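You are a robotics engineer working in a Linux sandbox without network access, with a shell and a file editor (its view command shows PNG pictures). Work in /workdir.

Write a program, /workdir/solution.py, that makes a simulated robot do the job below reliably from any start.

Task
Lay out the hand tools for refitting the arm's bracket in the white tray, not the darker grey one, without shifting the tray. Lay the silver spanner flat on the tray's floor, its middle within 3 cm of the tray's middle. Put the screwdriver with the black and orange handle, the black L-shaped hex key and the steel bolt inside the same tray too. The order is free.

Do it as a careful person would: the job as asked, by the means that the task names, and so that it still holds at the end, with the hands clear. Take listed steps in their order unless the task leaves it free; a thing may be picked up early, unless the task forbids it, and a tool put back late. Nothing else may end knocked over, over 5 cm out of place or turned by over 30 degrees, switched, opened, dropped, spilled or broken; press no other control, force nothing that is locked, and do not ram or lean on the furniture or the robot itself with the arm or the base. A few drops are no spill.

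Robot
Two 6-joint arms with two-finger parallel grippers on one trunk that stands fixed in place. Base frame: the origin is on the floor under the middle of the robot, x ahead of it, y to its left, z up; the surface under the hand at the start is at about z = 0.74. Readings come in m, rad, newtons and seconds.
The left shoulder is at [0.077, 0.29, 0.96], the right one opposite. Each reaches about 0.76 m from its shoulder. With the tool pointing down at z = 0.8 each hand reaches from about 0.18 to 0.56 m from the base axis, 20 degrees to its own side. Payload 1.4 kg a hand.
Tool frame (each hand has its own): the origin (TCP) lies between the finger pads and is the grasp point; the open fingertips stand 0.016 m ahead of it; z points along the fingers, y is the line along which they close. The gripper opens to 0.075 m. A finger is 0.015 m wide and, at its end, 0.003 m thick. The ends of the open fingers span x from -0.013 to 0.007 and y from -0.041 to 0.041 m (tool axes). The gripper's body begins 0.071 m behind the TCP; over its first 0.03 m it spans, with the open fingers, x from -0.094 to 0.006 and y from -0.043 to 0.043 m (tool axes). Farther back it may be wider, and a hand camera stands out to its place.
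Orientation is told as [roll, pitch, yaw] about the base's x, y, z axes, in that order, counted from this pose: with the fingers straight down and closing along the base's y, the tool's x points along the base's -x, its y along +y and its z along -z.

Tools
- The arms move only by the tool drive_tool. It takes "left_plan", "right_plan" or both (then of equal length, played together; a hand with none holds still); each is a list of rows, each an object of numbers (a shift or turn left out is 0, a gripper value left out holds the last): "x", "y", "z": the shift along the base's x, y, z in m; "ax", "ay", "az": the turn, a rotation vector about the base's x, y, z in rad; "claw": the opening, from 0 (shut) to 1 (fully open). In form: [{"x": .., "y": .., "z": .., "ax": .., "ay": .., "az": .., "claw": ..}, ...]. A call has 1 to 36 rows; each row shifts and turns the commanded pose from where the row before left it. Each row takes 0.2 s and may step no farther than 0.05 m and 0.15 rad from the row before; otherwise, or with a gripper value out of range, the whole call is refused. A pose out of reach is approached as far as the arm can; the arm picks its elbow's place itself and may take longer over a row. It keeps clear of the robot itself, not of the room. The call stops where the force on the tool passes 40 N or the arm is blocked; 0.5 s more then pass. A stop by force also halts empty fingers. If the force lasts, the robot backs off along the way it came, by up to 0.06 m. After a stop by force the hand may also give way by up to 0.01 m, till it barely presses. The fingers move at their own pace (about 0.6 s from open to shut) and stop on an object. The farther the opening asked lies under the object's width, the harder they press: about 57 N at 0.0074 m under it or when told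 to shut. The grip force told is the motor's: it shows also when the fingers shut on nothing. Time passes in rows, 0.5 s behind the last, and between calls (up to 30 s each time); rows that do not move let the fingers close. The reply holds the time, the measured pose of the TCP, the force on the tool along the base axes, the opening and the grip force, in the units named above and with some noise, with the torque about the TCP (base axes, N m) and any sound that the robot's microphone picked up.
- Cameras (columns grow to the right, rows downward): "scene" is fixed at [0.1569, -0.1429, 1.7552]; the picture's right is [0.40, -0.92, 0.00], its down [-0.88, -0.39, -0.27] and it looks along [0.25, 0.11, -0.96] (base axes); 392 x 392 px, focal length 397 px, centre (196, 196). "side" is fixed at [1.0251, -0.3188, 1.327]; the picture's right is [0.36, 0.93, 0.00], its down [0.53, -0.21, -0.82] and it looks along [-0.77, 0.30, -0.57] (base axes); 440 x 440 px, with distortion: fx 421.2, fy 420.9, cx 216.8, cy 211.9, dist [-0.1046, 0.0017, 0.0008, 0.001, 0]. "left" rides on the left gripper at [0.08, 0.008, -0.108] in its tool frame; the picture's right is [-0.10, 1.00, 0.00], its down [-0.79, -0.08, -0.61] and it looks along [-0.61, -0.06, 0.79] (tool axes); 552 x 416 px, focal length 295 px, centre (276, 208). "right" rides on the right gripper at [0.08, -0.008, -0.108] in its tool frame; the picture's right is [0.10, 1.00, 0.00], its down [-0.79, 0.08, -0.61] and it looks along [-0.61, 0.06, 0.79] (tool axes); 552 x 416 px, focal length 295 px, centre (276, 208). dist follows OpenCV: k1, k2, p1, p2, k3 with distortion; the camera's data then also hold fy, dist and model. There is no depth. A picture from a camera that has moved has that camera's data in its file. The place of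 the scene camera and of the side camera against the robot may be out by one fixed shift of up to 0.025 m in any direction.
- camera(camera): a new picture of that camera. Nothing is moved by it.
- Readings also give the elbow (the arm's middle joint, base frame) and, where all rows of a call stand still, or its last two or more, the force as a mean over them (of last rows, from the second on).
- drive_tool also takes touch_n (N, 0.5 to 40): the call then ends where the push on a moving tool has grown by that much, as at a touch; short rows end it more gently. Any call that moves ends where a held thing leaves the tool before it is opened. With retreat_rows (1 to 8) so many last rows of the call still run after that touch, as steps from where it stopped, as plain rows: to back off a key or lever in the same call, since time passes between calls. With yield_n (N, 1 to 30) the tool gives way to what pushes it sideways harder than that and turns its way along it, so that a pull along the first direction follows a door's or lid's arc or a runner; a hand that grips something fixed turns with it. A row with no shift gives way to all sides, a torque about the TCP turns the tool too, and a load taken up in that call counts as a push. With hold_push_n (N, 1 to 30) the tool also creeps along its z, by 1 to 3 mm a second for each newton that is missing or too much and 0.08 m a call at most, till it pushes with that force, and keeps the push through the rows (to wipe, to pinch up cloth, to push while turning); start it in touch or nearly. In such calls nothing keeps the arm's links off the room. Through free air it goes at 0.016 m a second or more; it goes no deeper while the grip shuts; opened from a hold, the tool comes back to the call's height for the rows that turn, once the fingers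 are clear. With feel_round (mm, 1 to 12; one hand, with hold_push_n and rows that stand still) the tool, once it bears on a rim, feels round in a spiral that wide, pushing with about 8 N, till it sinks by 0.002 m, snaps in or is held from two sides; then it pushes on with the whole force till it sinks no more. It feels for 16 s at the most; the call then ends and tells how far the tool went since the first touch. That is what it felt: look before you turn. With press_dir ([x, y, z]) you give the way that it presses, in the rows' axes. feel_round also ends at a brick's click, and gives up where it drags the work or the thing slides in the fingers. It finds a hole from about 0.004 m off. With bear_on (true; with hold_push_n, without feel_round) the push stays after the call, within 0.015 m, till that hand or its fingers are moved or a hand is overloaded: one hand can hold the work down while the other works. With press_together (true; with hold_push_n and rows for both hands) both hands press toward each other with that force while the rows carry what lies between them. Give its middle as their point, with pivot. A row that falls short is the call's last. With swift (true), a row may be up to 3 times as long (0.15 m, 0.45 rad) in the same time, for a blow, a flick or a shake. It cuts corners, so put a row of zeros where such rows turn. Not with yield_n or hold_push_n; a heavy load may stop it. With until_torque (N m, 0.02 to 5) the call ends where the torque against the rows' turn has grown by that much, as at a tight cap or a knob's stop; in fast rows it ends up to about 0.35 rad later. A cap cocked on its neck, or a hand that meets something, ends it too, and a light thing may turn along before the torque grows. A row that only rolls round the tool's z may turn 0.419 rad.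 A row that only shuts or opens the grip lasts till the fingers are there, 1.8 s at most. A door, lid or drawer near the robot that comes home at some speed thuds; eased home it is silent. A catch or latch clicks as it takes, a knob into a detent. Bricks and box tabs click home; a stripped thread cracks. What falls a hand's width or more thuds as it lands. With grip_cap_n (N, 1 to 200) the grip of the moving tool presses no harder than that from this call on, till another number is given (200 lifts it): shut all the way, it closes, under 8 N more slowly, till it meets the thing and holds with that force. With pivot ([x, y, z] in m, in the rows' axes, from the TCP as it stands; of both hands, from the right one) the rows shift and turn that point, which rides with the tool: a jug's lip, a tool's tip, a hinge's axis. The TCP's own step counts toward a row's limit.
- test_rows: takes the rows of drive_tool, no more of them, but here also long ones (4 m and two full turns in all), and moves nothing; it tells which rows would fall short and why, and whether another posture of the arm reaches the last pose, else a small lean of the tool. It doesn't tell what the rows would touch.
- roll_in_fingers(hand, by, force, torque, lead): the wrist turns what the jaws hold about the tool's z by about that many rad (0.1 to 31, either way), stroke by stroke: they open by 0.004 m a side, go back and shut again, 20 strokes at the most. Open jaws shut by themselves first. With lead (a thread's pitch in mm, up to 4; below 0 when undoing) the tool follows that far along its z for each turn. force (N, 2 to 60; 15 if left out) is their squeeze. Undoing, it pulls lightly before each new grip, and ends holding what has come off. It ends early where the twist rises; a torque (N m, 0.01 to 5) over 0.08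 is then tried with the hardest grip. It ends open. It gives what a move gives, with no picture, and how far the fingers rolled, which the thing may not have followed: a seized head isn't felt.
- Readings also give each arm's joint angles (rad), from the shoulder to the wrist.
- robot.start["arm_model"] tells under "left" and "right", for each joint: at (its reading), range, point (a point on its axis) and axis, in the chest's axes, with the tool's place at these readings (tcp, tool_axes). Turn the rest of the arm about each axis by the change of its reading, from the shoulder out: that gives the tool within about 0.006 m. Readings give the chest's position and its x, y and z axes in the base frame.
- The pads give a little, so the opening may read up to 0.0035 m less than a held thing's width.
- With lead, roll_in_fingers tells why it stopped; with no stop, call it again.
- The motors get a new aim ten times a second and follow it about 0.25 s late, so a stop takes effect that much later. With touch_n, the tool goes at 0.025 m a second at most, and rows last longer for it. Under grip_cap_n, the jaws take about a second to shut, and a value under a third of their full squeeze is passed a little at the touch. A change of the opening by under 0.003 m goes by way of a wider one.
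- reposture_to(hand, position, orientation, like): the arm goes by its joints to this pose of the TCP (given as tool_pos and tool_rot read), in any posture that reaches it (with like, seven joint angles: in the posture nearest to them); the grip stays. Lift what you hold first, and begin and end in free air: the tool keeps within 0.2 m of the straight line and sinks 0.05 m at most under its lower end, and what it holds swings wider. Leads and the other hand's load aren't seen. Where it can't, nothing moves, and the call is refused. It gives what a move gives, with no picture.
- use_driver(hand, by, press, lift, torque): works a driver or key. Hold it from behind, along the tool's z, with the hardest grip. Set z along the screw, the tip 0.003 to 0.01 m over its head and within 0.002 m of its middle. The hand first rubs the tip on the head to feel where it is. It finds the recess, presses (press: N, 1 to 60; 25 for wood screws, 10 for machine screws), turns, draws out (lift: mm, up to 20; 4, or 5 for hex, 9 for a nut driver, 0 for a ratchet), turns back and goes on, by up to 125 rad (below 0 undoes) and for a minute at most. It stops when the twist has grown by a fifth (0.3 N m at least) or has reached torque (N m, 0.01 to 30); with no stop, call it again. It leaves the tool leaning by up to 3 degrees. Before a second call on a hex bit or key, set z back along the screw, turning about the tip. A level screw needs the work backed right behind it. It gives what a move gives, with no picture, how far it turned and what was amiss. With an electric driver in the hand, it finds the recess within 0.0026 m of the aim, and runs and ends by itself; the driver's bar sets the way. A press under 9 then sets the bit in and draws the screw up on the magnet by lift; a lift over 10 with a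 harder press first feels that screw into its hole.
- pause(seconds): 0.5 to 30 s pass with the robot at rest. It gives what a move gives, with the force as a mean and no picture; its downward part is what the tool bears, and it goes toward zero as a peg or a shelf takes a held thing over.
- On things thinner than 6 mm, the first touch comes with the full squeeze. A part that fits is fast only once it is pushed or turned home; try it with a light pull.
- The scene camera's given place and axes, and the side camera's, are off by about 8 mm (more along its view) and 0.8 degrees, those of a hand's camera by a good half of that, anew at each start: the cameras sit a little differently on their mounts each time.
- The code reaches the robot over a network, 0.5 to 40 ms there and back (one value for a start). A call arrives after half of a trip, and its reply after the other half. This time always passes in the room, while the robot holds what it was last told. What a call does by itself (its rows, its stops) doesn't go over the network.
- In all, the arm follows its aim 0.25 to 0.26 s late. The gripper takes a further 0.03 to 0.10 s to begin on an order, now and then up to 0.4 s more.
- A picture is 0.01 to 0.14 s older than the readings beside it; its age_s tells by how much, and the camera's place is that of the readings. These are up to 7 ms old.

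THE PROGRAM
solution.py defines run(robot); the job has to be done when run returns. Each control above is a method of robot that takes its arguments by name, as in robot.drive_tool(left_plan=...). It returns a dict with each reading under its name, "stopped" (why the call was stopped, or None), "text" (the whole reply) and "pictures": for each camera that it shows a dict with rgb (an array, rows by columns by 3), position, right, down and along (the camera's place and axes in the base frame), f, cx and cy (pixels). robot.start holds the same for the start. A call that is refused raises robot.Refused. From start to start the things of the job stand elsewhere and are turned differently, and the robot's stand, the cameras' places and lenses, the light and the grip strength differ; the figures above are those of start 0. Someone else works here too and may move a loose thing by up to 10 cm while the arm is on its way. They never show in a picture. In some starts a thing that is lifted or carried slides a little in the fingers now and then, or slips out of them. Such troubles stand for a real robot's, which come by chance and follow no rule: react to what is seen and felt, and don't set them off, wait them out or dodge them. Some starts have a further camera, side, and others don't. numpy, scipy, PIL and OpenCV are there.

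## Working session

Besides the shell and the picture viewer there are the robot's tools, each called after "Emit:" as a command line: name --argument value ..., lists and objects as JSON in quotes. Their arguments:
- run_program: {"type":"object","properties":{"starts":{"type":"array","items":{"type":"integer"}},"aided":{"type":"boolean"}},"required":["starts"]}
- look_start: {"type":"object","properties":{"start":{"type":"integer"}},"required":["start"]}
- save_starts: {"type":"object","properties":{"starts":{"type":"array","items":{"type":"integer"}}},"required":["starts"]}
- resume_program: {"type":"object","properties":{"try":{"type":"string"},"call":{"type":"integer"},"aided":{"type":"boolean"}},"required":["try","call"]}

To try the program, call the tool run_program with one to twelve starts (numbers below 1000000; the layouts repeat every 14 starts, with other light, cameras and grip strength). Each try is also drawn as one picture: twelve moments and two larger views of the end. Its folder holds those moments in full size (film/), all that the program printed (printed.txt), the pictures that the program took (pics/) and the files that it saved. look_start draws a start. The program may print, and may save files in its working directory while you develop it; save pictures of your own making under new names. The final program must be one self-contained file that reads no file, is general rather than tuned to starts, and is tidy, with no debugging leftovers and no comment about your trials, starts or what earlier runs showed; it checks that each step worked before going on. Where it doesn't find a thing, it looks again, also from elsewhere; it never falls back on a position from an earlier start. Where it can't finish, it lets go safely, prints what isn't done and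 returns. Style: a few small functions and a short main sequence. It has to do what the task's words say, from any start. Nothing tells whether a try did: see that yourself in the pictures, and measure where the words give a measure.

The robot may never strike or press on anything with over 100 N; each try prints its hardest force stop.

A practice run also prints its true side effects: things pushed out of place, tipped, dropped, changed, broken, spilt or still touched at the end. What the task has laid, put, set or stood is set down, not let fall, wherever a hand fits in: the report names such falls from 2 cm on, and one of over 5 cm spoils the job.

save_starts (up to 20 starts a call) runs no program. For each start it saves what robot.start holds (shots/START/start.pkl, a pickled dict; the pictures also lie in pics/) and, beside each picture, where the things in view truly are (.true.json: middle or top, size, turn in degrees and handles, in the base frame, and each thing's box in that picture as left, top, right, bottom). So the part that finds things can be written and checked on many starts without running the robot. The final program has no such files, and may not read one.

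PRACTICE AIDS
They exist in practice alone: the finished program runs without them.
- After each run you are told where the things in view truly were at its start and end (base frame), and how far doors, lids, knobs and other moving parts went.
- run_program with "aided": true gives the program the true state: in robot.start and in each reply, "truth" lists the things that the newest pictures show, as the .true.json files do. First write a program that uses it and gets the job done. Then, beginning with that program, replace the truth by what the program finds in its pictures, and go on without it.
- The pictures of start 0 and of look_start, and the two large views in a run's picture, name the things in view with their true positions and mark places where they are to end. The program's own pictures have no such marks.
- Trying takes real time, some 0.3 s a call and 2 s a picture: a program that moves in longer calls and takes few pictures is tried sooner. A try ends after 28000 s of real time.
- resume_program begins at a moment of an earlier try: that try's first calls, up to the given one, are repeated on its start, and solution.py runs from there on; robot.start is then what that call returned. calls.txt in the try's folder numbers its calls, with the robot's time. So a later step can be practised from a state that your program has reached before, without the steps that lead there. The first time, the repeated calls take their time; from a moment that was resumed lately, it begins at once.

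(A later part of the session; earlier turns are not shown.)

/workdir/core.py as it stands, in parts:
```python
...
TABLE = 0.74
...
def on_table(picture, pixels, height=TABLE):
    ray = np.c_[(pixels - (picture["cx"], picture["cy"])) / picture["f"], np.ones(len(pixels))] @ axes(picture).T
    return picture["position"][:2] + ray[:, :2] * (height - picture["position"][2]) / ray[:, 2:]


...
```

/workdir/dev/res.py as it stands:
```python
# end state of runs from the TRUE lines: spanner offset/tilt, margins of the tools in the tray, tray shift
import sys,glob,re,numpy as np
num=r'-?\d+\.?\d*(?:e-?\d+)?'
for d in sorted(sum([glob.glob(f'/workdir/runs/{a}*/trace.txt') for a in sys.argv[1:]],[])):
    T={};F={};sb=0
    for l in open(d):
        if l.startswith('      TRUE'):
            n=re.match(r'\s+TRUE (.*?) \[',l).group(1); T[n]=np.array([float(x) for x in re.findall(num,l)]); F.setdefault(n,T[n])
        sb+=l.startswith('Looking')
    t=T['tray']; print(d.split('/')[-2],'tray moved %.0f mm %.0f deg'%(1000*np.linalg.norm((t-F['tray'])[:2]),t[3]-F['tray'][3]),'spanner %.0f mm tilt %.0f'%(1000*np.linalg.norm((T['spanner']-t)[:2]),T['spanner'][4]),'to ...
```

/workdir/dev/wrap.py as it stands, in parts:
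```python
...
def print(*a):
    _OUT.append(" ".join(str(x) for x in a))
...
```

Emit:
run_program --starts '[33,34,35,36,37,38,39]' --aided true

```text
start 33: the program ran to its end; ended at 343 s after 270 calls; force stops 0; side effects: none; picture: runs/025_start33/film.png
truly, at the start (base frame, m): spanner middle [0.414, -0.432, 0.744], turned 0.0 degrees; white tray top [0.473, -0.056, 0.743], turned -103.0 degrees; cross screwdriver middle [0.273, 0.235, 0.755], turned 63.0 degrees; white tray middle [0.473, -0.056, 0.757], turned -103.0 degrees; hex key middle [0.351, -0.29, 0.742], turned -18.0 degrees; bolt middle [0.256, -0.068, 0.749], turned -141.0 degrees; red wooden block middle [0.53, 0.22, 0.76], turned -110.0 degrees; small cup middle [0.539, -0.538, 0.78], turned -110.0 degrees; yellow wooden block middle [0.63, 0.19, 0.76], turned -76.0 degrees
truly, at the end (base frame, m): spanner middle [0.466, -0.06, 0.748], turned -79.0 degrees; white tray top [0.472, -0.056, 0.743], turned -103.0 degrees; cross screwdriver middle [0.417, -0.045, 0.759], turned 88.0 degrees; white tray middle [0.472, -0.056, 0.757], turned -103.0 degrees; hex key middle [0.522, -0.019, 0.746], turned -80.0 degrees; bolt middle [0.546, 0.021, 0.753], turned -62.0 degrees; green wooden block middle [0.52, 0.4, 0.76], turned -59.0 degrees; red wooden block middle [0.53, 0.22, 0.76], turned -110.0 degrees; yellow corn tub middle [0.53, 0.52, 0.768], turned -60.0 degrees; small cup middle [0.539, -0.538, 0.78], turned -110.0 degrees; blue wooden block middle [0.58, 0.3, 0.76], turned -93.0 degrees
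['left arm was stopped: stopped in row 7 (left h', 'All done: the four tools lie in the white tray']

start 34: the program ran to its end; ended at 270 s after 223 calls; force stops 0; side effects: none; picture: runs/025_start34/film.png
truly, at the start (base frame, m): spanner middle [0.423, -0.389, 0.744], turned 0.0 degrees; white tray top [0.55, -0.08, 0.743], turned -90.0 degrees; cross screwdriver middle [0.443, 0.157, 0.755], turned -36.0 degrees; white tray middle [0.55, -0.08, 0.757], turned -90.0 degrees; hex key middle [0.356, -0.18, 0.742], turned 136.0 degrees; bolt middle [0.295, 0.118, 0.749], turned 77.0 degrees; red wooden block middle [0.58, 0.22, 0.76], turned -110.0 degrees; yellow wooden block middle [0.68, 0.19, 0.76], turned -76.0 degrees; blue wooden block middle [0.63, 0.3, 0.76], turned -93.0 degrees; green wooden block middle [0.57, 0.4, 0.76], turned -59.0 degrees
truly, at the end (base frame, m): spanner middle [0.549, -0.082, 0.748], turned -79.0 degrees; white tray top [0.549, -0.08, 0.743], turned -90.0 degrees; cross screwdriver middle [0.49, -0.086, 0.759], turned -91.0 degrees; white tray middle [0.549, -0.08, 0.757], turned -90.0 degrees; hex key middle [0.615, -0.131, 0.746], turned -108.0 degrees; bolt middle [0.517, -0.124, 0.753], turned 91.0 degrees; green wooden block middle [0.57, 0.4, 0.76], turned -59.0 degrees; red wooden block middle [0.58, 0.22, 0.76], turned -110.0 degrees; small cup middle [0.589, -0.538, 0.78], turned -110.0 degrees; blue wooden block middle [0.63, 0.3, 0.76], turned -93.0 degrees
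truly, parts that move: yellow pole clamp slides from -547 (shut) to 514 (open) mm: -0 at the start, -0 to -0 on the way, -0 at the end
['All done: the four tools lie in the white tray']

start 35: the program ran to its end; ended at 271 s after 232 calls; force stops 0; side effects: none; picture: runs/025_start35/film.png
truly, at the start (base frame, m): spanner middle [0.562, -0.384, 0.744], turned 0.0 degrees; white tray top [0.545, -0.05, 0.743], turned 102.0 degrees; cross screwdriver middle [0.403, 0.259, 0.755], turned -56.0 degrees; white tray middle [0.545, -0.05, 0.757], turned 102.0 degrees; hex key middle [0.346, -0.109, 0.742], turned 72.0 degrees; bolt middle [0.285, 0.076, 0.749], turned -18.0 degrees; yellow pole clamp middle [0.209, -0.55, 0.618], slid to -0.0 (shut -0.547, open 0.514); red wooden block middle [0.58, 0.27, 0.76], turned -110.0 degrees; small cup middle [0.589, -0.488, 0.78], turned -110.0 degrees; yellow wooden block middle [0.68, 0.24, 0.76], turned -76.0 degrees; blue wooden block middle [0.63, 0.35, 0.76], turned -93.0 degrees
truly, at the end (base frame, m): spanner middle [0.542, -0.051, 0.748], turned 91.0 degrees; white tray top [0.545, -0.05, 0.743], turned 102.0 degrees; cross screwdriver middle [0.498, -0.05, 0.759], turned -79.0 degrees; white tray middle [0.545, -0.05, 0.757], turned 102.0 degrees; hex key middle [0.595, -0.134, 0.746], turned 19.0 degrees; bolt middle [0.578, -0.084, 0.753], turned -101.0 degrees; green wooden block middle [0.57, 0.45, 0.76], turned -59.0 degrees; red wooden block middle [0.58, 0.27, 0.76], turned -110.0 degrees; small cup middle [0.589, -0.488, 0.78], turned -110.0 degrees; blue wooden block middle [0.63, 0.35, 0.76], turned -93.0 degrees
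truly, parts that move: yellow pole clamp slides from -547 (shut) to 514 (open) mm: -0 at the start, -0 to -0 on the way, -0 at the end; microphone mute button slides from 0 (shut) to 2 (open) mm: -0 at the start, -0 to -0 on the way, -0 at the end
['All done: the four tools lie in the white tray']

start 36: the program ran to its end; ended at 265 s after 224 calls; force stops 0; side effects: none; picture: runs/025_start36/film.png
truly, at the start (base frame, m): spanner middle [0.453, -0.251, 0.744], turned 0.0 degrees; white tray top [0.528, -0.019, 0.743], turned -83.0 degrees; cross screwdriver middle [0.388, 0.21, 0.755], turned 0.0 degrees; white tray middle [0.528, -0.019, 0.757], turned -83.0 degrees; hex key middle [0.31, -0.203, 0.742], turned 58.0 degrees; bolt middle [0.31, -0.063, 0.749], turned -143.0 degrees; red wooden block middle [0.58, 0.27, 0.76], turned -110.0 degrees; small cup middle [0.589, -0.488, 0.78], turned -110.0 degrees
truly, at the end (base frame, m): spanner middle [0.524, -0.02, 0.748], turned -80.0 degrees; white tray top [0.528, -0.019, 0.743], turned -83.0 degrees; cross screwdriver middle [0.477, -0.03, 0.759], turned -79.0 degrees; white tray middle [0.528, -0.019, 0.757], turned -83.0 degrees; hex key middle [0.581, -0.091, 0.746], turned 30.0 degrees; bolt middle [0.568, 0.08, 0.753], turned -70.0 degrees; green wooden block middle [0.57, 0.45, 0.76], turned -59.0 degrees; red wooden block middle [0.58, 0.27, 0.76], turned -110.0 degrees; small cup middle [0.589, -0.488, 0.78], turned -110.0 degrees; blue wooden block middle [0.63, 0.35, 0.76], turned -93.0 degrees
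truly, parts that move: microphone mute button slides from 0 (shut) to 2 (open) mm: -0 at the start, -0 to -0 on the way, -0 at the end
['All done: the four tools lie in the white tray']

start 37: the program ran to its end; ended at 361 s after 278 calls; force stops 0; side effects: none; picture: runs/025_start37/film.png
truly, at the start (base frame, m): spanner middle [0.425, -0.259, 0.744], turned 0.0 degrees; white tray top [0.51, -0.046, 0.743], turned -102.0 degrees; cross screwdriver middle [0.434, 0.281, 0.755], turned 138.0 degrees; white tray middle [0.51, -0.046, 0.757], turned -102.0 degrees; hex key middle [0.291, -0.075, 0.742], turned 167.0 degrees; bolt middle [0.357, 0.159, 0.749], turned -170.0 degrees; yellow pole clamp middle [0.209, -0.55, 0.618], slid to -0.0 (shut -0.547, open 0.514); red wooden block middle [0.58, 0.27, 0.76], turned -110.0 degrees; small cup middle [0.589, -0.488, 0.78], turned -110.0 degrees; yellow wooden block middle [0.68, 0.24, 0.76], turned -76.0 degrees; blue wooden block middle [0.63, 0.35, 0.76], turned -93.0 degrees
truly, at the end (base frame, m): spanner middle [0.508, -0.051, 0.748], turned 71.0 degrees; white tray top [0.509, -0.048, 0.743], turned -102.0 degrees; cross screwdriver middle [0.464, -0.029, 0.759], turned -99.0 degrees; white tray middle [0.509, -0.048, 0.757], turned -102.0 degrees; hex key middle [0.528, -0.128, 0.746], turned 91.0 degrees; bolt middle [0.587, 0.038, 0.75], turned 164.0 degrees; green wooden block middle [0.57, 0.45, 0.76], turned -59.0 degrees; red wooden block middle [0.58, 0.27, 0.76], turned -110.0 degrees; small cup middle [0.589, -0.488, 0.78], turned -110.0 degrees; blue wooden block middle [0.63, 0.35, 0.76], turned -93.0 degrees; yellow corn tub middle [0.58, 0.57,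 0.768], turned -60.0 degrees
truly, parts that move: yellow pole clamp slides from -547 (shut) to 514 (open) mm: -0 at the start, -0 to -0 on the way, -0 at the end; microphone mute button slides from 0 (shut) to 2 (open) mm: -0 at the start, -0 to -0 on the way, -0 at the end
['right arm was stopped: stopped in row 1 (right', 'All done: the four tools lie in the white tray']

start 38: the program ran to its end; ended at 354 s after 266 calls; force stops 0; side effects: none; picture: runs/025_start38/film.png
truly, at the start (base frame, m): spanner middle [0.513, -0.327, 0.744], turned 0.0 degrees; white tray top [0.55, -0.03, 0.743], turned -90.0 degrees; cross screwdriver middle [0.453, 0.338, 0.755], turned 94.0 degrees; white tray middle [0.55, -0.03, 0.757], turned -90.0 degrees; hex key middle [0.279, -0.237, 0.742], turned 136.0 degrees; bolt middle [0.383, 0.008, 0.749], turned 151.0 degrees; red wooden block middle [0.58, 0.27, 0.76], turned -110.0 degrees; yellow wooden block middle [0.68, 0.24, 0.76], turned -76.0 degrees; blue wooden block middle [0.63, 0.35, 0.76], turned -93.0 degrees
truly, at the end (base frame, m): spanner middle [0.543, -0.028, 0.748], turned 61.0 degrees; white tray top [0.547, -0.03, 0.743], turned -90.0 degrees; cross screwdriver middle [0.486, -0.015, 0.759], turned -100.0 degrees; white tray middle [0.547, -0.03, 0.757], turned -90.0 degrees; hex key middle [0.592, -0.098, 0.746], turned -149.0 degrees; bolt middle [0.541, 0.038, 0.753], turned -101.0 degrees; green wooden block middle [0.57, 0.45, 0.76], turned -59.0 degrees; red wooden block middle [0.58, 0.27, 0.76], turned -110.0 degrees; small cup middle [0.589, -0.488, 0.78], turned -110.0 degrees; blue wooden block middle [0.63, 0.35, 0.76], turned -93.0 degrees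; yellow corn tub middle [0.58, 0.57, 0.768], turned -60.0 degrees
truly, parts that move: yellow pole clamp slides from -547 (shut) to 514 (open) mm: -0 at the start, -0 to -0 on the way, -0 at the end; microphone mute button slides from 0 (shut) to 2 (open) mm: -0 at the start, -0 to -0 on the way, -0 at the end
['hex key is not where it was expected.', 'All done: the four tools lie in the white tray']

start 39: the program ran to its end; ended at 344 s after 276 calls; force stops 0; side effects: none; picture: runs/025_start39/film.png
truly, at the start (base frame, m): spanner middle [0.527, -0.275, 0.744], turned 0.0 degrees; white tray top [0.534, 0.036, 0.743], turned 0.0 degrees; cross screwdriver middle [0.309, 0.256, 0.755], turned -173.0 degrees; white tray middle [0.534, 0.036, 0.757], turned 0.0 degrees; hex key middle [0.317, -0.255, 0.742], turned -114.0 degrees; bolt middle [0.353, 0.017, 0.749], turned 84.0 degrees; small cup middle [0.539, -0.488, 0.78], turned -110.0 degrees; red wooden block middle [0.53, 0.27, 0.76], turned -110.0 degrees
truly, at the end (base frame, m): spanner middle [0.533, 0.041, 0.748], turned 1.0 degrees; white tray top [0.534, 0.035, 0.743], turned 0.0 degrees; cross screwdriver middle [0.522, 0.101, 0.759], turned 179.0 degrees; white tray middle [0.534, 0.035, 0.757], turned 0.0 degrees; hex key middle [0.468, -0.007, 0.746], turned -39.0 degrees; bolt middle [0.566, -0.025, 0.753], turned 19.0 degrees; green wooden block middle [0.52, 0.45, 0.76], turned -59.0 degrees; red wooden block middle [0.53, 0.27, 0.76], turned -110.0 degrees; small cup middle [0.539, -0.488, 0.78], turned -110.0 degrees; blue wooden block middle [0.58, 0.35, 0.76], turned -93.0 degrees; yellow corn tub middle [0.53, 0.57, 0.768], turned -60.0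 degrees; yellow wooden block middle [0.63, 0.24, 0.76], turned -76.0 degrees
truly, parts that move: microphone mute button slides from 0 (shut) to 2 (open) mm: -0 at the start, -0 to -0 on the way, -0 at the end
['hex key is not in the fingers.', 'All done: the four tools lie in the white tray']
```

```bash
cd /workdir; python3 dev/res.py 025; for s in 33 37 39; do echo == $s; grep -B7 -A2 "^Looking" runs/025_start$s/trace.txt | grep -v picture | sed 's/ {} *//' | cut -c1-250; done; grep "TRUE bolt" runs/025_start37/trace.txt | tail -8
```

```text
025_start33 tray moved 0 mm 0 deg spanner 8 mm tilt 1 tops [0.753, 0.78, 0.749, 0.761] setbacks 1
025_start34 tray moved 0 mm 0 deg spanner 2 mm tilt 1 tops [0.753, 0.775, 0.749, 0.761] setbacks 0
025_start35 tray moved 0 mm 0 deg spanner 3 mm tilt 1 tops [0.753, 0.775, 0.749, 0.761] setbacks 0
025_start36 tray moved 0 mm 0 deg spanner 4 mm tilt 1 tops [0.753, 0.775, 0.749, 0.761] setbacks 0
025_start37 tray moved 2 mm 0 deg spanner 2 mm tilt 1 tops [0.753, 0.775, 0.749, 0.766] setbacks 1
025_start38 tray moved 3 mm 0 deg spanner 4 mm tilt 1 tops [0.753, 0.775, 0.75, 0.761] setbacks 1
025_start39 tray moved 0 mm 0 deg spanner 5 mm tilt 1 tops [0.753, 0.776, 0.749, 0.761] setbacks 1
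== 33
   #39 t69.9 l 1 [0, 0, -0.003]-> [0.254, -0.0761, 0.761] [0.038, -0.55, -2.466] F [-1.2, 2.5, 5.5] op 0.0313 0.0  
   #40 t70.6 l 1 [0, 0, -0.003]-> [0.254, -0.0761, 0.7608] [0.038, -0.55, -2.466] F [-1.7, 3.0, 7.2] op 0.0312 0.0  
down 0.0048
   #41 t71.4 l 1 [0, 0, 0.003]-> [0.2541, -0.0762, 0.7612] [0.038, -0.55, -2.466] F [0.8, -0.8, 4.7] op 0.0313 0.1  
   #42 t72.3 l 1 [0, 0, 0]0.0 -> [0.2545, -0.0773, 0.7608] [0.04, -0.55, -2.471] F [-2.4, 3.5, 4.9] op 0.0081 49.9  
   #43 t74.5 l 7 [0.0, 0.0, 0.1102]-> [0.2523, -0.0725, 0.8515] [0.011, -0.548, -2.456] F [0.2, -0.1, 0.3] op 0.0001 34.9 stopped in row 7 (left hand): the held thing left the tool; the commanded pose is now the measured one 
      TRUE bolt [0.245, -0.064, 0.749] yaw -142.0 tilt 0 [0.74, 0.757]
Looking again: the left arm was stopped: stopped in row 7 (left hand): the held thing left the tool; the commanded pose is now the measured one.
   #44 t75.4 l 2 [0.0, 0.0, 0.0195]-> [0.2506, -0.0692, 0.8617] [-0.014, -0.545, -2.442] F [0.4, -0.6, -2.4] op 0.0001 34.8  
   #45 t76.1 l 1 [0.0, 0.0, 0.0093]-> [0.2513, -0.0697, 0.8722] [-0.011, -0.546, -2.444] F [-0.9, 0.3, -3.1] op 0.0001 34.8  
== 37
   #49 t89.9 r 1 [0, 0, 0.003]-> [0.3566, 0.1723, 0.7656] [-0.019, -0.592, 0.19] F [-1.4, -2.1, 4.6] op 0.0316 0.0  
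   #50 t90.8 r 1 [0, 0, 0]0.0 -> [0.3585, 0.1768, 0.7654] [0.003, -0.606, 0.178] F [0.1, -0.7, 2.1] op 0.0079 58.6  
      TRUE bolt [0.357, 0.165, 0.749] yaw -169.0 tilt 0 [0.74, 0.758]
   #51 t92.7 r 7 [0.0, 0.0, 0.1056]-> [0.3563, 0.1707, 0.8466] [-0.035, -0.58, 0.203] F [0.8, 0.4, -1.9] op 0.0001 45.9  
      TRUE bolt [0.407, 0.157, 0.747] yaw -172.0 tilt 121 [0.731, 0.762]
   #52 t93.5 r 2 [0.0, 0.0, 0.0244]-> [0.3561, 0.1707, 0.8475] [-0.033, -0.58, 0.201] F [0.3, 1.8, 0.7] op 0.0001 45.2 stopped in row 1 (right hand): the held thing left the tool; the commanded pose is now the measured one 
      TRUE bolt [0.407, 0.156, 0.746] yaw -173.0 tilt 119 [0.731, 0.762]
Looking again: the right arm was stopped: stopped in row 1 (right hand): the held thing left the tool; the commanded pose is now the measured one.
   #53 t94.4 r 2 [0.0, 0.0, 0.0235]-> [0.3561, 0.1693, 0.8656] [-0.04, -0.576, 0.204] F [-2.2, -4.5, -1.0] op 0.0001 45.5  
   #54 t99.2 r 21 [-0.0861, -0.5293, 0.1244]1.0 -> [0.2691, -0.3572, 0.994] [-0.035, -0.009, -0.007] F [-5.0, 2.4, -3.5] op 0.0748 0.1  
== 39
   #87 t117.2 r 1 [0, 0, -0.003]-> [0.2951, -0.2638, 0.7549] [0.054, -0.314, 1.145] F [-2.9, 0.4, 11.5] op 0.0266 0.0  
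   #88 t117.9 r 1 [0, 0, -0.003]-> [0.2952, -0.2638, 0.7548] [0.054, -0.314, 1.145] F [-5.8, -0.5, 18.0] op 0.0265 0.0  
down -0.0012
   #89 t118.6 r 1 [0, 0, 0.003]-> [0.2952, -0.2638, 0.7549] [0.054, -0.314, 1.143] F [-2.2, 0.5, 13.6] op 0.0266 0.0  
   #90 t119.4 r 1 [0, 0, 0.003]-> [0.2951, -0.2634, 0.755] [0.054, -0.314, 1.145] F [-1.9, -0.1, 9.1] op 0.0266 0.1  
   #91 t120.1 r 1 [0, 0, 0.003]-> [0.2951, -0.2638, 0.7551] [0.054, -0.314, 1.143] F [-1.7, 0.2, 4.9] op 0.0273 0.1  
   #92 t121.0 r 1 [0, 0, 0]0.0 -> [0.2967, -0.2638, 0.7551] [0.049, -0.316, 1.145] F [0.1, 0.0, 3.0] op 0.0 44.9  
Looking again: the hex key is not in the fingers.
   #93 t123.0 r 7 [0.0, 0.0, 0.1159]-> [0.291, -0.2644, 0.8638] [0.07, -0.303, 1.138] F [-0.7, 1.2, -3.2] op 0.0 44.3  
   #94 t126.7 r 16 [-0.021, -0.0956, 0.1262]1.0 -> [0.2714, -0.3565, 0.9938] [0.035, 0.02, 0.026] F [0.2, 0.3, -1.2] op 0.0749 0.1  
      TRUE bolt [0.584, 0.038, 0.78] yaw 164.0 tilt 120 [0.765, 0.795]
      TRUE bolt [0.585, 0.039, 0.769] yaw 164.0 tilt 120 [0.754, 0.784]
      TRUE bolt [0.585, 0.039, 0.761] yaw 164.0 tilt 120 [0.746, 0.776]
      TRUE bolt [0.586, 0.039, 0.756] yaw 164.0 tilt 120 [0.741, 0.771]
      TRUE bolt [0.586, 0.04, 0.753] yaw 164.0 tilt 120 [0.738, 0.768]
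      TRUE bolt [0.587, 0.04, 0.751] yaw 164.0 tilt 120 [0.736, 0.766]
      TRUE bolt [0.589, 0.038, 0.75] yaw 164.0 tilt 120 [0.735, 0.766]
      TRUE bolt [0.587, 0.039, 0.751] yaw 164.0 tilt 120 [0.735, 0.766]
```

```bash
cd /workdir && grep -n -E "hex key|^down|^Looking" runs/025_start39/trace.txt | cut -c1-150 | head -20; grep -B22 "^Looking" runs/025_start39/trace.txt | head -16 | sed 's/ {} *//' | cut -c1-170; grep "TRUE screw" runs/025_start33/trace.txt | tail -2; grep "TRUE screw" runs/024_start30/trace.txt | tail -2
```

```text
5:      TRUE hex key [0.317, -0.255, 0.742] yaw -114.0 tilt 0 [0.74, 0.745]
26:find hex key 0.87* 0.36 0.39 0.91* 0.51 0.30 0.41 0.40 [ 0.3002 -0.2544 -1.9944  1.    ]
46:down 0.0005
94:plan hex key right 0 [180.  18.   0.] 0.0 [ 0.4642 -0.0154 -3.1416  1.    ]
97:look hex key 1.02 [ 0.2982 -0.2579 -1.9944  1.    ] tray [ 0.5319  0.037  -0.0138]
100:look hex key 1.03 [ 0.2987 -0.2569 -2.0044  1.    ] tray [0.5339 0.035  0.0062]
102:      TRUE hex key [0.295, -0.254, 0.743] yaw -112.0 tilt 0 [0.74, 0.745]
104:      TRUE hex key [0.251, -0.253, 0.742] yaw -112.0 tilt 0 [0.74, 0.745]
114:down -0.0012
119:Looking again: the hex key is not in the fingers.
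141:find hex key 0.90* 0.09 0.05 0.93* 0.05 0.00 0.00 0.00 [ 0.2347 -0.2521 -1.955   1.    ]
143:plan hex key right 0 [180.   0.   0.] 0.0 [ 0.4643 -0.0253 -0.6981  1.    ]
146:look hex key 1.02 [ 0.2322 -0.2546 -1.955   1.    ] tray [ 0.5303  0.0338 -0.0056]
149:look hex key 1.02 [ 0.2322 -0.2551 -1.955   1.    ] tray [ 0.5333  0.0338 -0.0056]
161:down -0.0012
167:      TRUE hex key [0.246, -0.255, 0.852] yaw -112.0 tilt 1 [0.849, 0.856]
168:held hex key right -0.001 [180.   0.   0.] 0.0 [ 0.4643 -0.0253 -0.6981  1.    ]
170:      TRUE hex key [0.47, -0.007, 0.864] yaw -41.0 tilt 0 [0.862, 0.867]
172:      TRUE hex key [0.47, -0.006, 0.796] yaw -40.0 tilt 0 [0.794, 0.799]
174:      TRUE hex key [0.469, -0.007, 0.781] yaw -40.0 tilt 1 [0.778, 0.784]
look hex key 1.02 [ 0.2982 -0.2579 -1.9944  1.    ] tray [ 0.5319  0.037  -0.0138]
   #75 t108.1 r 4 [0.0065, 0.0113, -0.0546]0.36 -> [0.2962, -0.265, 0.8101] [0.035, -0.307, 1.168] F [-0.9, 1.5, 2.0] op 0.0271 0.0  
   #77 picture 12 right
look hex key 1.03 [ 0.2987 -0.2569 -2.0044  1.    ] tray [0.5339 0.035  0.0062]
   #78 t110.5 r 1 [-0.0004, 0.0017, -0.015]-> [0.2946, -0.2647, 0.795] [0.049, -0.311, 1.15] F [0.4, -0.4, 2.3] op 0.0271 0.1  
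      TRUE hex key [0.295, -0.254, 0.743] yaw -112.0 tilt 0 [0.74, 0.745]
   #79 t111.3 r 1 [0.0011, 0.0014, -0.013]-> [0.2968, -0.2636, 0.7814] [0.043, -0.319, 1.147] F [0.0, -0.1, 2.1] op 0.0271 0.0  
      TRUE hex key [0.251, -0.253, 0.742] yaw -112.0 tilt 0 [0.74, 0.745]
   #80 t112.0 r 1 [-0.0011, 0.0003, -0.0085]-> [0.295, -0.2635, 0.7725] [0.045, -0.32, 1.149] F [0.3, 0.4, 1.8] op 0.0271 0.0  
   #81 t112.8 r 1 [0.0007, 0.0002, -0.0055]-> [0.2966, -0.2628, 0.7667] [0.042, -0.321, 1.15] F [0.5, -0.6, 2.3] op 0.0271 0.1  
   #82 t113.5 r 1 [-0.0009, -0.0005, -0.0036]-> [0.2937, -0.2634, 0.7628] [0.058, -0.312, 1.145] F [-0.7, -0.4, 1.2] op 0.0271 0.1  
   #83 t114.2 r 1 [0, 0, -0.003]-> [0.2944, -0.264, 0.7609] [0.058, -0.312, 1.143] F [-1.4, 0.9, 1.8] op 0.0271 0.1  
   #84 t115.0 r 1 [0, 0, -0.003]-> [0.2953, -0.2636, 0.7578] [0.054, -0.314, 1.145] F [0.0, -0.1, 1.3] op 0.0271 0.0  
   #85 t115.7 r 1 [0, 0, -0.003]-> [0.295, -0.2635, 0.7551] [0.054, -0.314, 1.145] F [-2.3, -0.2, 4.1] op 0.0271 0.0  
   #86 t116.4 r 1 [0, 0, -0.003]-> [0.2951, -0.2638, 0.755] [0.054, -0.314, 1.145] F [-2.8, 1.0, 8.5] op 0.0272 0.1  
   #87 t117.2 r 1 [0, 0, -0.003]-> [0.2951, -0.2638, 0.7549] [0.054, -0.314, 1.145] F [-2.9, 0.4, 11.5] op 0.0266 0.0  
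      TRUE screwdriver [0.414, -0.044, 0.76] yaw 88.0 tilt 13 [0.74, 0.781]
      TRUE screwdriver [0.417, -0.045, 0.759] yaw 88.0 tilt 22 [0.738, 0.78]
      TRUE screwdriver [0.489, 0.036, 0.759] yaw -100.0 tilt 0 [0.744, 0.775]
      TRUE screwdriver [0.483, 0.037, 0.759] yaw -100.0 tilt 22 [0.738, 0.78]
```

```bash
cd /workdir && sed -n 138,285p core.py; awk 'length>120{print FILENAME": "FNR}' core.py; wc -l core.py; python3 - <<'EOF'
import ast,re
src=open('/workdir/core.py').read(); t=ast.parse(src)
names=set()
for n in ast.walk(t):
    if isinstance(n,(ast.FunctionDef,ast.ClassDef)): names.add(n.name)
for n in t.body:
    if isinstance(n,ast.Assign):
        names|={x.id for tg in n.targets for x in ast.walk(tg) if isinstance(x,ast.Name)}
    if isinstance(n,(ast.Import,ast.ImportFrom)): names|={a.asname or a.name for a in n.names}
print('used once only:',[n for n in names if len(re.findall(r'\b'+re.escape(n)+r'\b',src))<2])
print('longest:',sorted([(n.end_lineno-n.lineno+1,n.name) for n in ast.walk(t) if isinstance(n,ast.FunctionDef)])[-5:])
print('open/load:',re.findall(r'\bopen\(|pickle|imread|truth',src))
EOF
```

```text
# ---------------------------------------------------------------- pictures

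def axes(picture):
    return np.column_stack([picture["right"], picture["down"], picture["along"]])


def project(picture, points):
    ray = (points - picture["position"]) @ axes(picture)
    return ray[..., :2] / np.maximum(ray[..., 2:], 1e-3) * picture["f"] + (picture["cx"], picture["cy"])


def on_table(picture, pixels, height=TABLE):
    ray = np.c_[(pixels - (picture["cx"], picture["cy"])) / picture["f"], np.ones(len(pixels))] @ axes(picture).T
    return picture["position"][:2] + ray[:, :2] * (height - picture["position"][2]) / ray[:, 2:]


def ramp(value, low, high):
    return np.clip((value - low) / (high - low), 0, 1)


def shades(rgb):
    """Brightness, red against blue and red against green, as logarithms."""
    level = np.log(rgb + np.float32(8))
    return level.mean(2), level[..., 0] - level[..., 2], level[..., 0] - level[..., 1]


def backdrop(rgb, regions):
    """The picture without its small things, smoothed within each region by itself."""
    result = rgb.copy()
    for region in filter(np.any, regions):
        filled = np.where(region[..., None], rgb, np.uint8(np.median(rgb[region], 0)))
        result[region] = cv2.medianBlur(filled, 101)[region]
    return result


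def colour_cues(rgb, seen, in_tray):
    """Maps from 0 to 1 of what each pixel looks like, judged against the wood and against its backdrop."""
    light, warm, red = shades(rgb)
    ground_light, ground_warm, _ = shades(backdrop(rgb, (seen & in_tray, seen & ~in_tray)))
    lighter, against_wood = light - ground_light, ramp(ground_warm - warm, 0.1, 0.3)
    wood = seen & (warm > 0.32) & (warm < 1.25) & (red < 0.5) & (light > 3.9)
    for shade, usual in zip((light, warm, red), (4.9, 0.58, 0.18)):
        shade -= np.median(shade[wood]) if wood.any() else usual
    edges = cv2.morphologyEx(light, cv2.MORPH_GRADIENT, cv2.getStructuringElement(cv2.MORPH_CROSS, (3, 3)))
    edges = cv2.erode(cv2.dilate(edges, np.ones((5, 5))), np.ones((9, 9)))
    against_white = np.maximum(ramp(-lighter, 0.22, 0.42), ramp(edges, 0.07, 0.17))
    cool = np.maximum(against_wood, in_tray * against_white * ramp(-warm, 0.1, 0.3))
    dark = np.maximum(-lighter, -0.2 - light)
    black = np.maximum(ramp(dark, 0.35, 0.7), ramp(dark, 0.05, 0.25) * against_wood)
    orange = ramp(red, 0.1, 0.2) * ramp(-red, -0.92, -0.72) * ramp(warm, -0.2, -0.05)
    neutral = ramp(warm, -1.03, -0.83) * ramp(red, -0.43, -0.3)
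    grey = neutral * ramp(-warm, 0.25, 0.4)
    return {"steel": cool * neutral, "black": black, "orange": orange, "any": np.maximum.reduce([cool, black, orange]),
            "jet": ramp(-light, 0.55, 0.85), "grey": grey, "pale": grey * ramp(light, -0.8, -0.5),
            "white": grey * ramp(light, -0.2, 0.05)}


class TopView:
    """A picture redrawn as seen from above, with cues in per cent: -100 is no, 0 hidden and 100 yes."""

    def __init__(self, picture, clear, area):
        self.picture, self.corner = picture, np.array(area[0])
        eye, (xs, ys) = picture["position"], (np.arange(low, high, PIXEL) for low, high in zip(*area))
        pixels = np.array([np.float32(project(picture, grid([x], ys, [TABLE])) - 0.5) for x in xs])
        steep = np.hypot(xs[:, None] - eye[0], ys - eye[1]) < 2.2 * (eye[2] - TABLE)
        self.seen = np.pad((steep & (cv2.remap(clear, pixels, None, cv2.INTER_NEAREST) > 0))[1:-1, 1:-1], 1)
        self.rgb = cv2.remap(picture["rgb"], pixels, None, cv2.INTER_LINEAR, borderMode=cv2.BORDER_REFLECT)
        self.tray, self.cues = None, self.read_cues(np.zeros_like(self.seen), self.seen)

    def read_cues(self, in_tray, shown):
        return {name: np.int8(200 * cv2.blur(cue, (3, 3)) - 100) * shown
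                for name, cue in colour_cues(self.rgb, self.seen, in_tray).items()}

    def parallax(self, points, height, power=1):
        eye = self.picture["position"]
        scale = (eye[2] - TABLE) / (eye[2] - TABLE - np.expand_dims(height, -1))
        return eye[:2] + (points - eye[:2]) * scale ** power

    def cells(self, poses, points, height):
        return np.rint((self.parallax(place_points(poses, points), height) - self.corner) / PIXEL).astype(np.int32)

    def cue_at(self, cue, poses, points, height):
        """The cue, from -1 to 1, at a thing's points for each of its poses; "not" before its name reverses it."""
        cell = np.clip(self.cells(poses, points, height), 0, np.array(self.seen.shape) - 1)
        return self.cues[cue.split()[-1]][cell[..., 0], cell[..., 1]] * (-0.01 if cue.startswith("not") else 0.01)

    def around_tray(self, guess):
        """Place the tray in the view; large things are blanked, and the wall for all but the handle."""
        self.tray = refit_tray(self, guess)[1]
        corners = np.array([(-1, -1), (-1, 1), (1, 1), (1, -1)]) * (TRAY_HALF - 0.005)
        rings = [self.cells(self.tray, corners, height)[:, ::-1].copy() for height in np.linspace(0, RIM, 6)]
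        in_tray = cv2.fillConvexPoly(np.zeros(self.seen.shape, np.uint8), cv2.convexHull(np.vstack(rings)), 1) > 0
        wall = cv2.polylines(np.zeros(self.seen.shape, np.uint8), rings, True, 1, 16) > 0
        large = cv2.morphologyEx(np.uint8((self.cues["grey"] > 0) & ~in_tray), cv2.MORPH_OPEN, np.ones((71, 71)))
        cues = self.read_cues(in_tray, self.seen & ~wall & (cv2.dilate(large, np.ones((7, 7))) == 0))
        handle = np.minimum(np.where(wall, self.cues["jet"], cues["black"]), -self.cues["orange"])
        self.cues = {"orange": self.cues["orange"], "handle": handle, **{k: cues[k] for k in ("steel", "black", "any")}}
        return self

    def without(self, others):
        """The view with these tools blanked out."""
        keep = np.ones(self.seen.shape, np.int8)
        for tool, pose in others:
            body = discs(tool, 0.003)
            for (row, column), radius in zip(self.cells(pose, body, tool.height), body[:, 2]):
                cv2.circle(keep, (int(column), int(row)), int((1.2 * radius + 0.007) / PIXEL), 0, -1)
        view = copy.copy(self)
        view.cues = {name: cue * keep for name, cue in self.cues.items()}
        return view

    def samples(self, tool, template, poses):
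        """The weight of each group of a template's points, and the cues that the view shows there."""
        raised, slope = (np.expand_dims(x, -1) for x in propped(tool, poses, self.tray))
        for cue, points, height, weight in template[tool]:
            yield weight, self.cue_at(cue, poses, points, height + raised + slope * points[:, 0])

    def score(self, tool, template, poses):
        """How well a template agrees with the view, 1 at best, less a share for its most contradicted part."""
        agreement = contradiction = 0
        for weight, values in self.samples(tool, template, poses):
            agreement = agreement + weight * values.mean(-1)
            contradiction = np.maximum(contradiction, np.maximum(-values, 0).mean(-1))
        return agreement - 0.35 * contradiction ** 2

    def allowance(self, tool, pose):
        """What is made up to a fit for the share that the view hides, as far as the tool's own parts are seen."""
        groups = list(self.samples(tool, FINE, pose))
        hidden = sum(weight * (values == 0).mean() for weight, values in groups)
        evidence = sum(weight * values.mean() for weight, values in groups[-len(tool.parts):])
        return (0.1 + 0.5 * hidden) * ramp(evidence, 0.1, 0.27)

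    def peaks(self, cue, radius, height, count):
        """Places, some millimetres apart, where the cue is strongest."""
        strength = cv2.GaussianBlur(np.float32(self.cues[cue]), (0, 0), 0.7 * radius / PIXEL)
        clutter = cv2.GaussianBlur(np.float32(self.cues["any"]), (0, 0), 2.5 * radius / PIXEL)
        strength -= 0.7 * clutter * (strength > -40)
        rows, columns = np.array(strength.shape) // 5
        cells = strength[:rows * 5, :columns * 5].reshape(rows, 5, columns, 5).swapaxes(1, 2).reshape(-1, 25)
        best = np.argsort(-cells.max(1))[:count]
        cell = np.c_[divmod(best, columns)] * 5 + np.c_[divmod(cells[best].argmax(1), 5)]
        return self.parallax(self.corner + cell * PIXEL, height, -1)


# ---------------------------------------------------------------- finding things

def tool_template(tool, spacing):
955 core.py
used once only: ['run']
longest: [(16, 'fit_tool'), (16, 'tool_template'), (18, 'put'), (18, 'strain'), (20, 'colour_cues')]
open/load: []
```

```bash
cd /workdir && python3 - <<'EOF'
s=open('core.py').read()
for a,b in (("def on_table(picture, pixels, height=TABLE):","def on_table(picture, pixels):"),
            ('''ray[:, :2] * (height - picture["position"][2]) / ray[:, 2:]''','''ray[:, :2] * (TABLE - picture["position"][2]) / ray[:, 2:]''')):
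    assert s.count(a)==1; s=s.replace(a,b)
open('core.py','w').write(s)
EOF
cp core.py dev/core_v10.py; cp core.py solution.py; python3 -c "import solution"; (cd dev; OMP_NUM_THREADS=1 python3 replay.py 025_start33 | tail -7 | cut -c1-150); md5sum core.py solution.py
```

```text
around cpu 7.9 wall 7.8 rss 340
find spanner(np.float64(0.8347327362373612), array([ 0.414, -0.432,  0.01 ,  1.   ])) cpu 12.2 wall 12.2 rss 340
find screwdriver(np.float64(0.9199168404693), array([0.25 , 0.19 , 1.112, 1.   ])) cpu 17.6 wall 17.6 rss 340
find hex key(np.float64(0.8224468575894037), array([ 0.351, -0.307, -0.334,  1.   ])) cpu 22.5 wall 22.4 rss 340
find bolt(np.float64(0.8897229625520595), array([ 0.254, -0.074, -2.459,  1.   ])) cpu 24.8 wall 24.8 rss 340
reserve cpu 28.1 wall 28.1 rss 340
plan cpu 28.6 wall 28.6 rss 340
fdae8858cb99b4d8e96aa3350b2921a9  core.py
fdae8858cb99b4d8e96aa3350b2921a9  solution.py
```

Emit:
run_program --starts '[100,101,102,103,104,105,106]' --aided false

```text
start 100: the program ran to its end; ended at 279 s after 228 calls; force stops 0; side effects: none; picture: runs/026_start100/film.png
truly, at the start (base frame, m): spanner middle [0.467, -0.272, 0.744], turned 0.0 degrees; white tray top [0.546, 0.026, 0.743], turned 82.0 degrees; cross screwdriver middle [0.401, 0.341, 0.755], turned -156.0 degrees; white tray middle [0.546, 0.026, 0.757], turned 82.0 degrees; hex key middle [0.323, -0.087, 0.742], turned -66.0 degrees; bolt middle [0.284, 0.225, 0.749], turned 71.0 degrees; red wooden block middle [0.58, 0.32, 0.76], turned -110.0 degrees; small cup middle [0.589, -0.438, 0.78], turned -110.0 degrees; yellow wooden block middle [0.68, 0.29, 0.76], turned -76.0 degrees; blue wooden block middle [0.63, 0.4, 0.76], turned -93.0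 degrees; yellow pole clamp middle [0.209, -0.5, 0.618], slid to -0.0 (shut -0.547, open 0.514); green wooden block middle [0.57, 0.5, 0.76], turned -59.0 degrees
truly, at the end (base frame, m): spanner middle [0.549, 0.025, 0.748], turned 72.0 degrees; white tray top [0.543, 0.026, 0.743], turned 83.0 degrees; cross screwdriver middle [0.489, 0.031, 0.759], turned -95.0 degrees; white tray middle [0.543, 0.026, 0.757], turned 83.0 degrees; hex key middle [0.591, -0.05, 0.746], turned -140.0 degrees; bolt middle [0.606, 0.122, 0.753], turned 120.0 degrees; red wooden block middle [0.58, 0.32, 0.76], turned -110.0 degrees; small cup middle [0.589, -0.438, 0.78], turned -110.0 degrees; green wooden block middle [0.57, 0.5, 0.76], turned -59.0 degrees; yellow pole clamp middle [0.209, -0.5, 0.618], slid to -0.0 (shut -0.547, open 0.514); blue wooden block middle [0.63, 0.4, 0.76], turned -93.0 degrees
truly, parts that move: yellow pole clamp slides from -547 (shut) to 514 (open) mm: -0 at the start, -0 to -0 on the way, -0 at the end; microphone mute button slides from 0 (shut) to 2 (open) mm: -0 at the start, -0 to -0 on the way, -0 at the end
All done: the four tools lie in the white tray.

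start 101: the program ran to its end; ended at 281 s after 235 calls; force stops 0; side effects: none; picture: runs/026_start101/film.png
truly, at the start (base frame, m): spanner middle [0.535, -0.213, 0.744], turned 0.0 degrees; white tray top [0.535, -0.021, 0.743], turned -85.0 degrees; cross screwdriver middle [0.359, 0.309, 0.755], turned -177.0 degrees; white tray middle [0.535, -0.021, 0.757], turned -85.0 degrees; hex key middle [0.289, -0.135, 0.742], turned 160.0 degrees; bolt middle [0.41, 0.211, 0.749], turned 47.0 degrees; yellow pole clamp middle [0.209, -0.5, 0.618], slid to -0.0 (shut -0.547, open 0.514); small cup middle [0.589, -0.438, 0.78], turned -110.0 degrees
truly, at the end (base frame, m): spanner middle [0.534, -0.029, 0.748], turned 71.0 degrees; white tray top [0.532, -0.021, 0.743], turned -85.0 degrees; cross screwdriver middle [0.49, -0.018, 0.759], turned -99.0 degrees; white tray middle [0.532, -0.021, 0.757], turned -85.0 degrees; hex key middle [0.57, -0.089, 0.746], turned 89.0 degrees; bolt middle [0.455, 0.057, 0.753], turned 80.0 degrees; red wooden block middle [0.58, 0.32, 0.76], turned -110.0 degrees; small cup middle [0.589, -0.438, 0.78], turned -110.0 degrees; green wooden block middle [0.57, 0.5, 0.76], turned -59.0 degrees; blue wooden block middle [0.63, 0.4, 0.76], turned -93.0 degrees
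truly, parts that move: yellow pole clamp slides from -547 (shut) to 514 (open) mm: -0 at the start, -0 to -0 on the way, -0 at the end; microphone mute button slides from 0 (shut) to 2 (open) mm: -0 at the start, -0 to -0 on the way, -0 at the end
All done: the four tools lie in the white tray.

start 102: the program ran to its end; ended at 312 s after 226 calls; force stops 0; side effects: none; picture: runs/026_start102/film.png
truly, at the start (base frame, m): spanner middle [0.614, -0.445, 0.744], turned 0.0 degrees; white tray top [0.592, -0.059, 0.743], turned -85.0 degrees; cross screwdriver middle [0.439, 0.166, 0.755], turned -21.0 degrees; white tray middle [0.592, -0.059, 0.757], turned -85.0 degrees; hex key middle [0.367, -0.222, 0.742], turned -52.0 degrees; bolt middle [0.329, -0.001, 0.749], turned 46.0 degrees; yellow pole clamp middle [0.259, -0.6, 0.618], slid to -0.0 (shut -0.547, open 0.514); clamp thumb screw middle [0.25, -0.63, 0.617], turned to 0.0 degrees (shut 0.0, open 180.0)
truly, at the end (base frame, m): spanner middle [0.597, -0.059, 0.748], turned 70.0 degrees; white tray top [0.59, -0.059, 0.743], turned -85.0 degrees; cross screwdriver middle [0.531, -0.062, 0.759], turned -91.0 degrees; white tray middle [0.59, -0.059, 0.757], turned -85.0 degrees; hex key middle [0.613, -0.137, 0.746], turned 19.0 degrees; bolt middle [0.575, 0.027, 0.753], turned -82.0 degrees; green wooden block middle [0.62, 0.4, 0.76], turned -59.0 degrees; yellow pole clamp middle [0.259, -0.6, 0.618], slid to -0.0 (shut -0.547, open 0.514)
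truly, parts that move: yellow pole clamp slides from -547 (shut) to 514 (open) mm: -0 at the start, -0 to -0 on the way, -0 at the end; clamp thumb screw turns from 0 (shut) to 180 (open) degrees: 0 at the start, 0 to 0 on the way, 0 at the end; microphone mute button slides from 0 (shut) to 2 (open) mm: -0 at the start, -0 to -0 on the way, -0 at the end
All done: the four tools lie in the white tray.

start 103: the program ran to its end; ended at 346 s after 271 calls; force stops 0; side effects: none; picture: runs/026_start103/film.png
truly, at the start (base frame, m): spanner middle [0.414, -0.432, 0.744], turned 0.0 degrees; white tray top [0.473, -0.056, 0.743], turned -103.0 degrees; cross screwdriver middle [0.273, 0.235, 0.755], turned 63.0 degrees; white tray middle [0.473, -0.056, 0.757], turned -103.0 degrees; hex key middle [0.351, -0.29, 0.742], turned -18.0 degrees; bolt middle [0.256, -0.068, 0.749], turned -141.0 degrees; yellow pole clamp middle [0.159, -0.6, 0.618], slid to -0.0 (shut -0.547, open 0.514); red wooden block middle [0.53, 0.22, 0.76], turned -110.0 degrees; small cup middle [0.539, -0.538, 0.78], turned -110.0 degrees; yellow wooden block middle [0.63, 0.19, 0.76], turned -76.0 degrees
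truly, at the end (base frame, m): spanner middle [0.467, -0.057, 0.748], turned -80.0 degrees; white tray top [0.473, -0.056, 0.743], turned -103.0 degrees; cross screwdriver middle [0.423, -0.045, 0.759], turned 88.0 degrees; white tray middle [0.473, -0.056, 0.757], turned -103.0 degrees; hex key middle [0.525, -0.016, 0.746], turned -80.0 degrees; bolt middle [0.547, 0.017, 0.753], turned -62.0 degrees; green wooden block middle [0.52, 0.4, 0.76], turned -59.0 degrees; red wooden block middle [0.53, 0.22, 0.76], turned -110.0 degrees; yellow corn tub middle [0.53, 0.52, 0.768], turned -60.0 degrees; small cup middle [0.539, -0.538, 0.78], turned -110.0 degrees; blue wooden block middle [0.58, 0.3, 0.76], turned -93.0 degrees
truly, parts that move: yellow pole clamp slides from -547 (shut) to 514 (open) mm: -0 at the start, -0 to -0 on the way, -0 at the end; microphone mute button slides from 0 (shut) to 2 (open) mm: -0 at the start, -0 to -0 on the way, -0 at the end
Looking again: the right arm was stopped: stopped in row 1 (right hand): the held thing left the tool; the commanded pose is now the measured one.
All done: the four tools lie in the white tray.

start 104: the program ran to its end; ended at 335 s after 254 calls; force stops 0; side effects: none; picture: runs/026_start104/film.png
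truly, at the start (base frame, m): spanner middle [0.423, -0.389, 0.744], turned 0.0 degrees; white tray top [0.55, -0.08, 0.743], turned -90.0 degrees; cross screwdriver middle [0.443, 0.157, 0.755], turned -36.0 degrees; white tray middle [0.55, -0.08, 0.757], turned -90.0 degrees; hex key middle [0.356, -0.18, 0.742], turned 136.0 degrees; bolt middle [0.295, 0.118, 0.749], turned 77.0 degrees; yellow pole clamp middle [0.209, -0.6, 0.618], slid to -0.0 (shut -0.547, open 0.514); clamp thumb screw middle [0.2, -0.63, 0.617], turned to 0.0 degrees (shut 0.0, open 180.0); small cup middle [0.589, -0.538, 0.78], turned -110.0 degrees; red wooden block middle [0.58, 0.22, 0.76], turned -110.0 degrees
truly, at the end (base frame, m): spanner middle [0.548, -0.081, 0.748], turned 102.0 degrees; white tray top [0.549, -0.08, 0.743], turned -90.0 degrees; cross screwdriver middle [0.491, -0.073, 0.759], turned -90.0 degrees; white tray middle [0.549, -0.08, 0.757], turned -90.0 degrees; hex key middle [0.62, -0.128, 0.746], turned -110.0 degrees; bolt middle [0.52, -0.118, 0.753], turned 91.0 degrees; green wooden block middle [0.57, 0.4, 0.76], turned -59.0 degrees; red wooden block middle [0.58, 0.22, 0.76], turned -110.0 degrees; small cup middle [0.589, -0.538, 0.78], turned -110.0 degrees; blue wooden block middle [0.63, 0.3, 0.76], turned -93.0 degrees
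truly, parts that move: yellow pole clamp slides from -547 (shut) to 514 (open) mm: -0 at the start, -0 to -0 on the way, -0 at the end; clamp thumb screw turns from 0 (shut) to 180 (open) degrees: 0 at the start, 0 to 0 on the way, 0 at the end; microphone mute button slides from 0 (shut) to 2 (open) mm: -0 at the start, -0 to -0 on the way, -0 at the end
Looking again: the spanner is not where it was expected.
All done: the four tools lie in the white tray.

start 105: the program ran to its end; ended at 279 s after 232 calls; force stops 0; side effects: none; picture: runs/026_start105/film.png
truly, at the start (base frame, m): spanner middle [0.562, -0.384, 0.744], turned 0.0 degrees; white tray top [0.545, -0.05, 0.743], turned 102.0 degrees; cross screwdriver middle [0.403, 0.259, 0.755], turned -56.0 degrees; white tray middle [0.545, -0.05, 0.757], turned 102.0 degrees; hex key middle [0.346, -0.109, 0.742], turned 72.0 degrees; bolt middle [0.285, 0.076, 0.749], turned -18.0 degrees; yellow pole clamp middle [0.209, -0.55, 0.618], slid to -0.0 (shut -0.547, open 0.514); red wooden block middle [0.58, 0.27, 0.76], turned -110.0 degrees; small cup middle [0.589, -0.488, 0.78], turned -110.0 degrees; yellow wooden block middle [0.68, 0.24, 0.76], turned -76.0 degrees; blue wooden block middle [0.63, 0.35, 0.76], turned -93.0 degrees
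truly, at the end (base frame, m): spanner middle [0.542, -0.05, 0.748], turned 92.0 degrees; white tray top [0.545, -0.05, 0.743], turned 102.0 degrees; cross screwdriver middle [0.493, -0.048, 0.759], turned -80.0 degrees; white tray middle [0.545, -0.05, 0.757], turned 102.0 degrees; hex key middle [0.593, -0.134, 0.746], turned 20.0 degrees; bolt middle [0.585, -0.093, 0.753], turned -91.0 degrees; green wooden block middle [0.57, 0.45, 0.76], turned -59.0 degrees; red wooden block middle [0.58, 0.27, 0.76], turned -110.0 degrees; small cup middle [0.589, -0.488, 0.78], turned -110.0 degrees; yellow pole clamp middle [0.209, -0.55, 0.618], slid to -0.0 (shut -0.547, open 0.514); blue wooden block middle [0.63, 0.35, 0.76], turned -93.0 degrees; yellow corn tub middle [0.58, 0.57, 0.768], turned -60.0 degrees
truly, parts that move: yellow pole clamp slides from -547 (shut) to 514 (open) mm: -0 at the start, -0 to -0 on the way, -0 at the end; microphone mute button slides from 0 (shut) to 2 (open) mm: -0 at the start, -0 to -0 on the way, -0 at the end
All done: the four tools lie in the white tray.

start 106: the program ran to its end; ended at 272 s after 224 calls; force stops 0; side effects: none; picture: runs/026_start106/film.png
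truly, at the start (base frame, m): spanner middle [0.453, -0.251, 0.744], turned 0.0 degrees; white tray top [0.528, -0.019, 0.743], turned -83.0 degrees; cross screwdriver middle [0.388, 0.21, 0.755], turned 0.0 degrees; white tray middle [0.528, -0.019, 0.757], turned -83.0 degrees; hex key middle [0.31, -0.203, 0.742], turned 58.0 degrees; bolt middle [0.31, -0.063, 0.749], turned -143.0 degrees; yellow pole clamp middle [0.209, -0.55, 0.618], slid to -0.0 (shut -0.547, open 0.514); clamp thumb screw middle [0.2, -0.58, 0.617], turned to 0.0 degrees (shut 0.0, open 180.0); small cup middle [0.589, -0.488, 0.78], turned -110.0 degrees
truly, at the end (base frame, m): spanner middle [0.526, -0.021, 0.748], turned -79.0 degrees; white tray top [0.525, -0.019, 0.743], turned -82.0 degrees; cross screwdriver middle [0.474, -0.021, 0.759], turned -79.0 degrees; white tray middle [0.525, -0.019, 0.757], turned -82.0 degrees; hex key middle [0.575, -0.095, 0.746], turned 30.0 degrees; bolt middle [0.563, 0.081, 0.753], turned -71.0 degrees; green wooden block middle [0.57, 0.45, 0.76], turned -59.0 degrees; red wooden block middle [0.58, 0.27, 0.76], turned -110.0 degrees; small cup middle [0.589, -0.488, 0.78], turned -110.0 degrees; blue wooden block middle [0.63, 0.35, 0.76], turned -93.0 degrees; yellow corn tub middle [0.58, 0.57, 0.768], turned -60.0 degrees
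truly, parts that move: yellow pole clamp slides from -547 (shut) to 514 (open) mm: -0 at the start, -0 to -0 on the way, -0 at the end; clamp thumb screw turns from 0 (shut) to 180 (open) degrees: 0 at the start, 0 to 0 on the way, 0 at the end; microphone mute button slides from 0 (shut) to 2 (open) mm: -0 at the start, -0 to -0 on the way, -0 at the end
All done: the four tools lie in the white tray.
```

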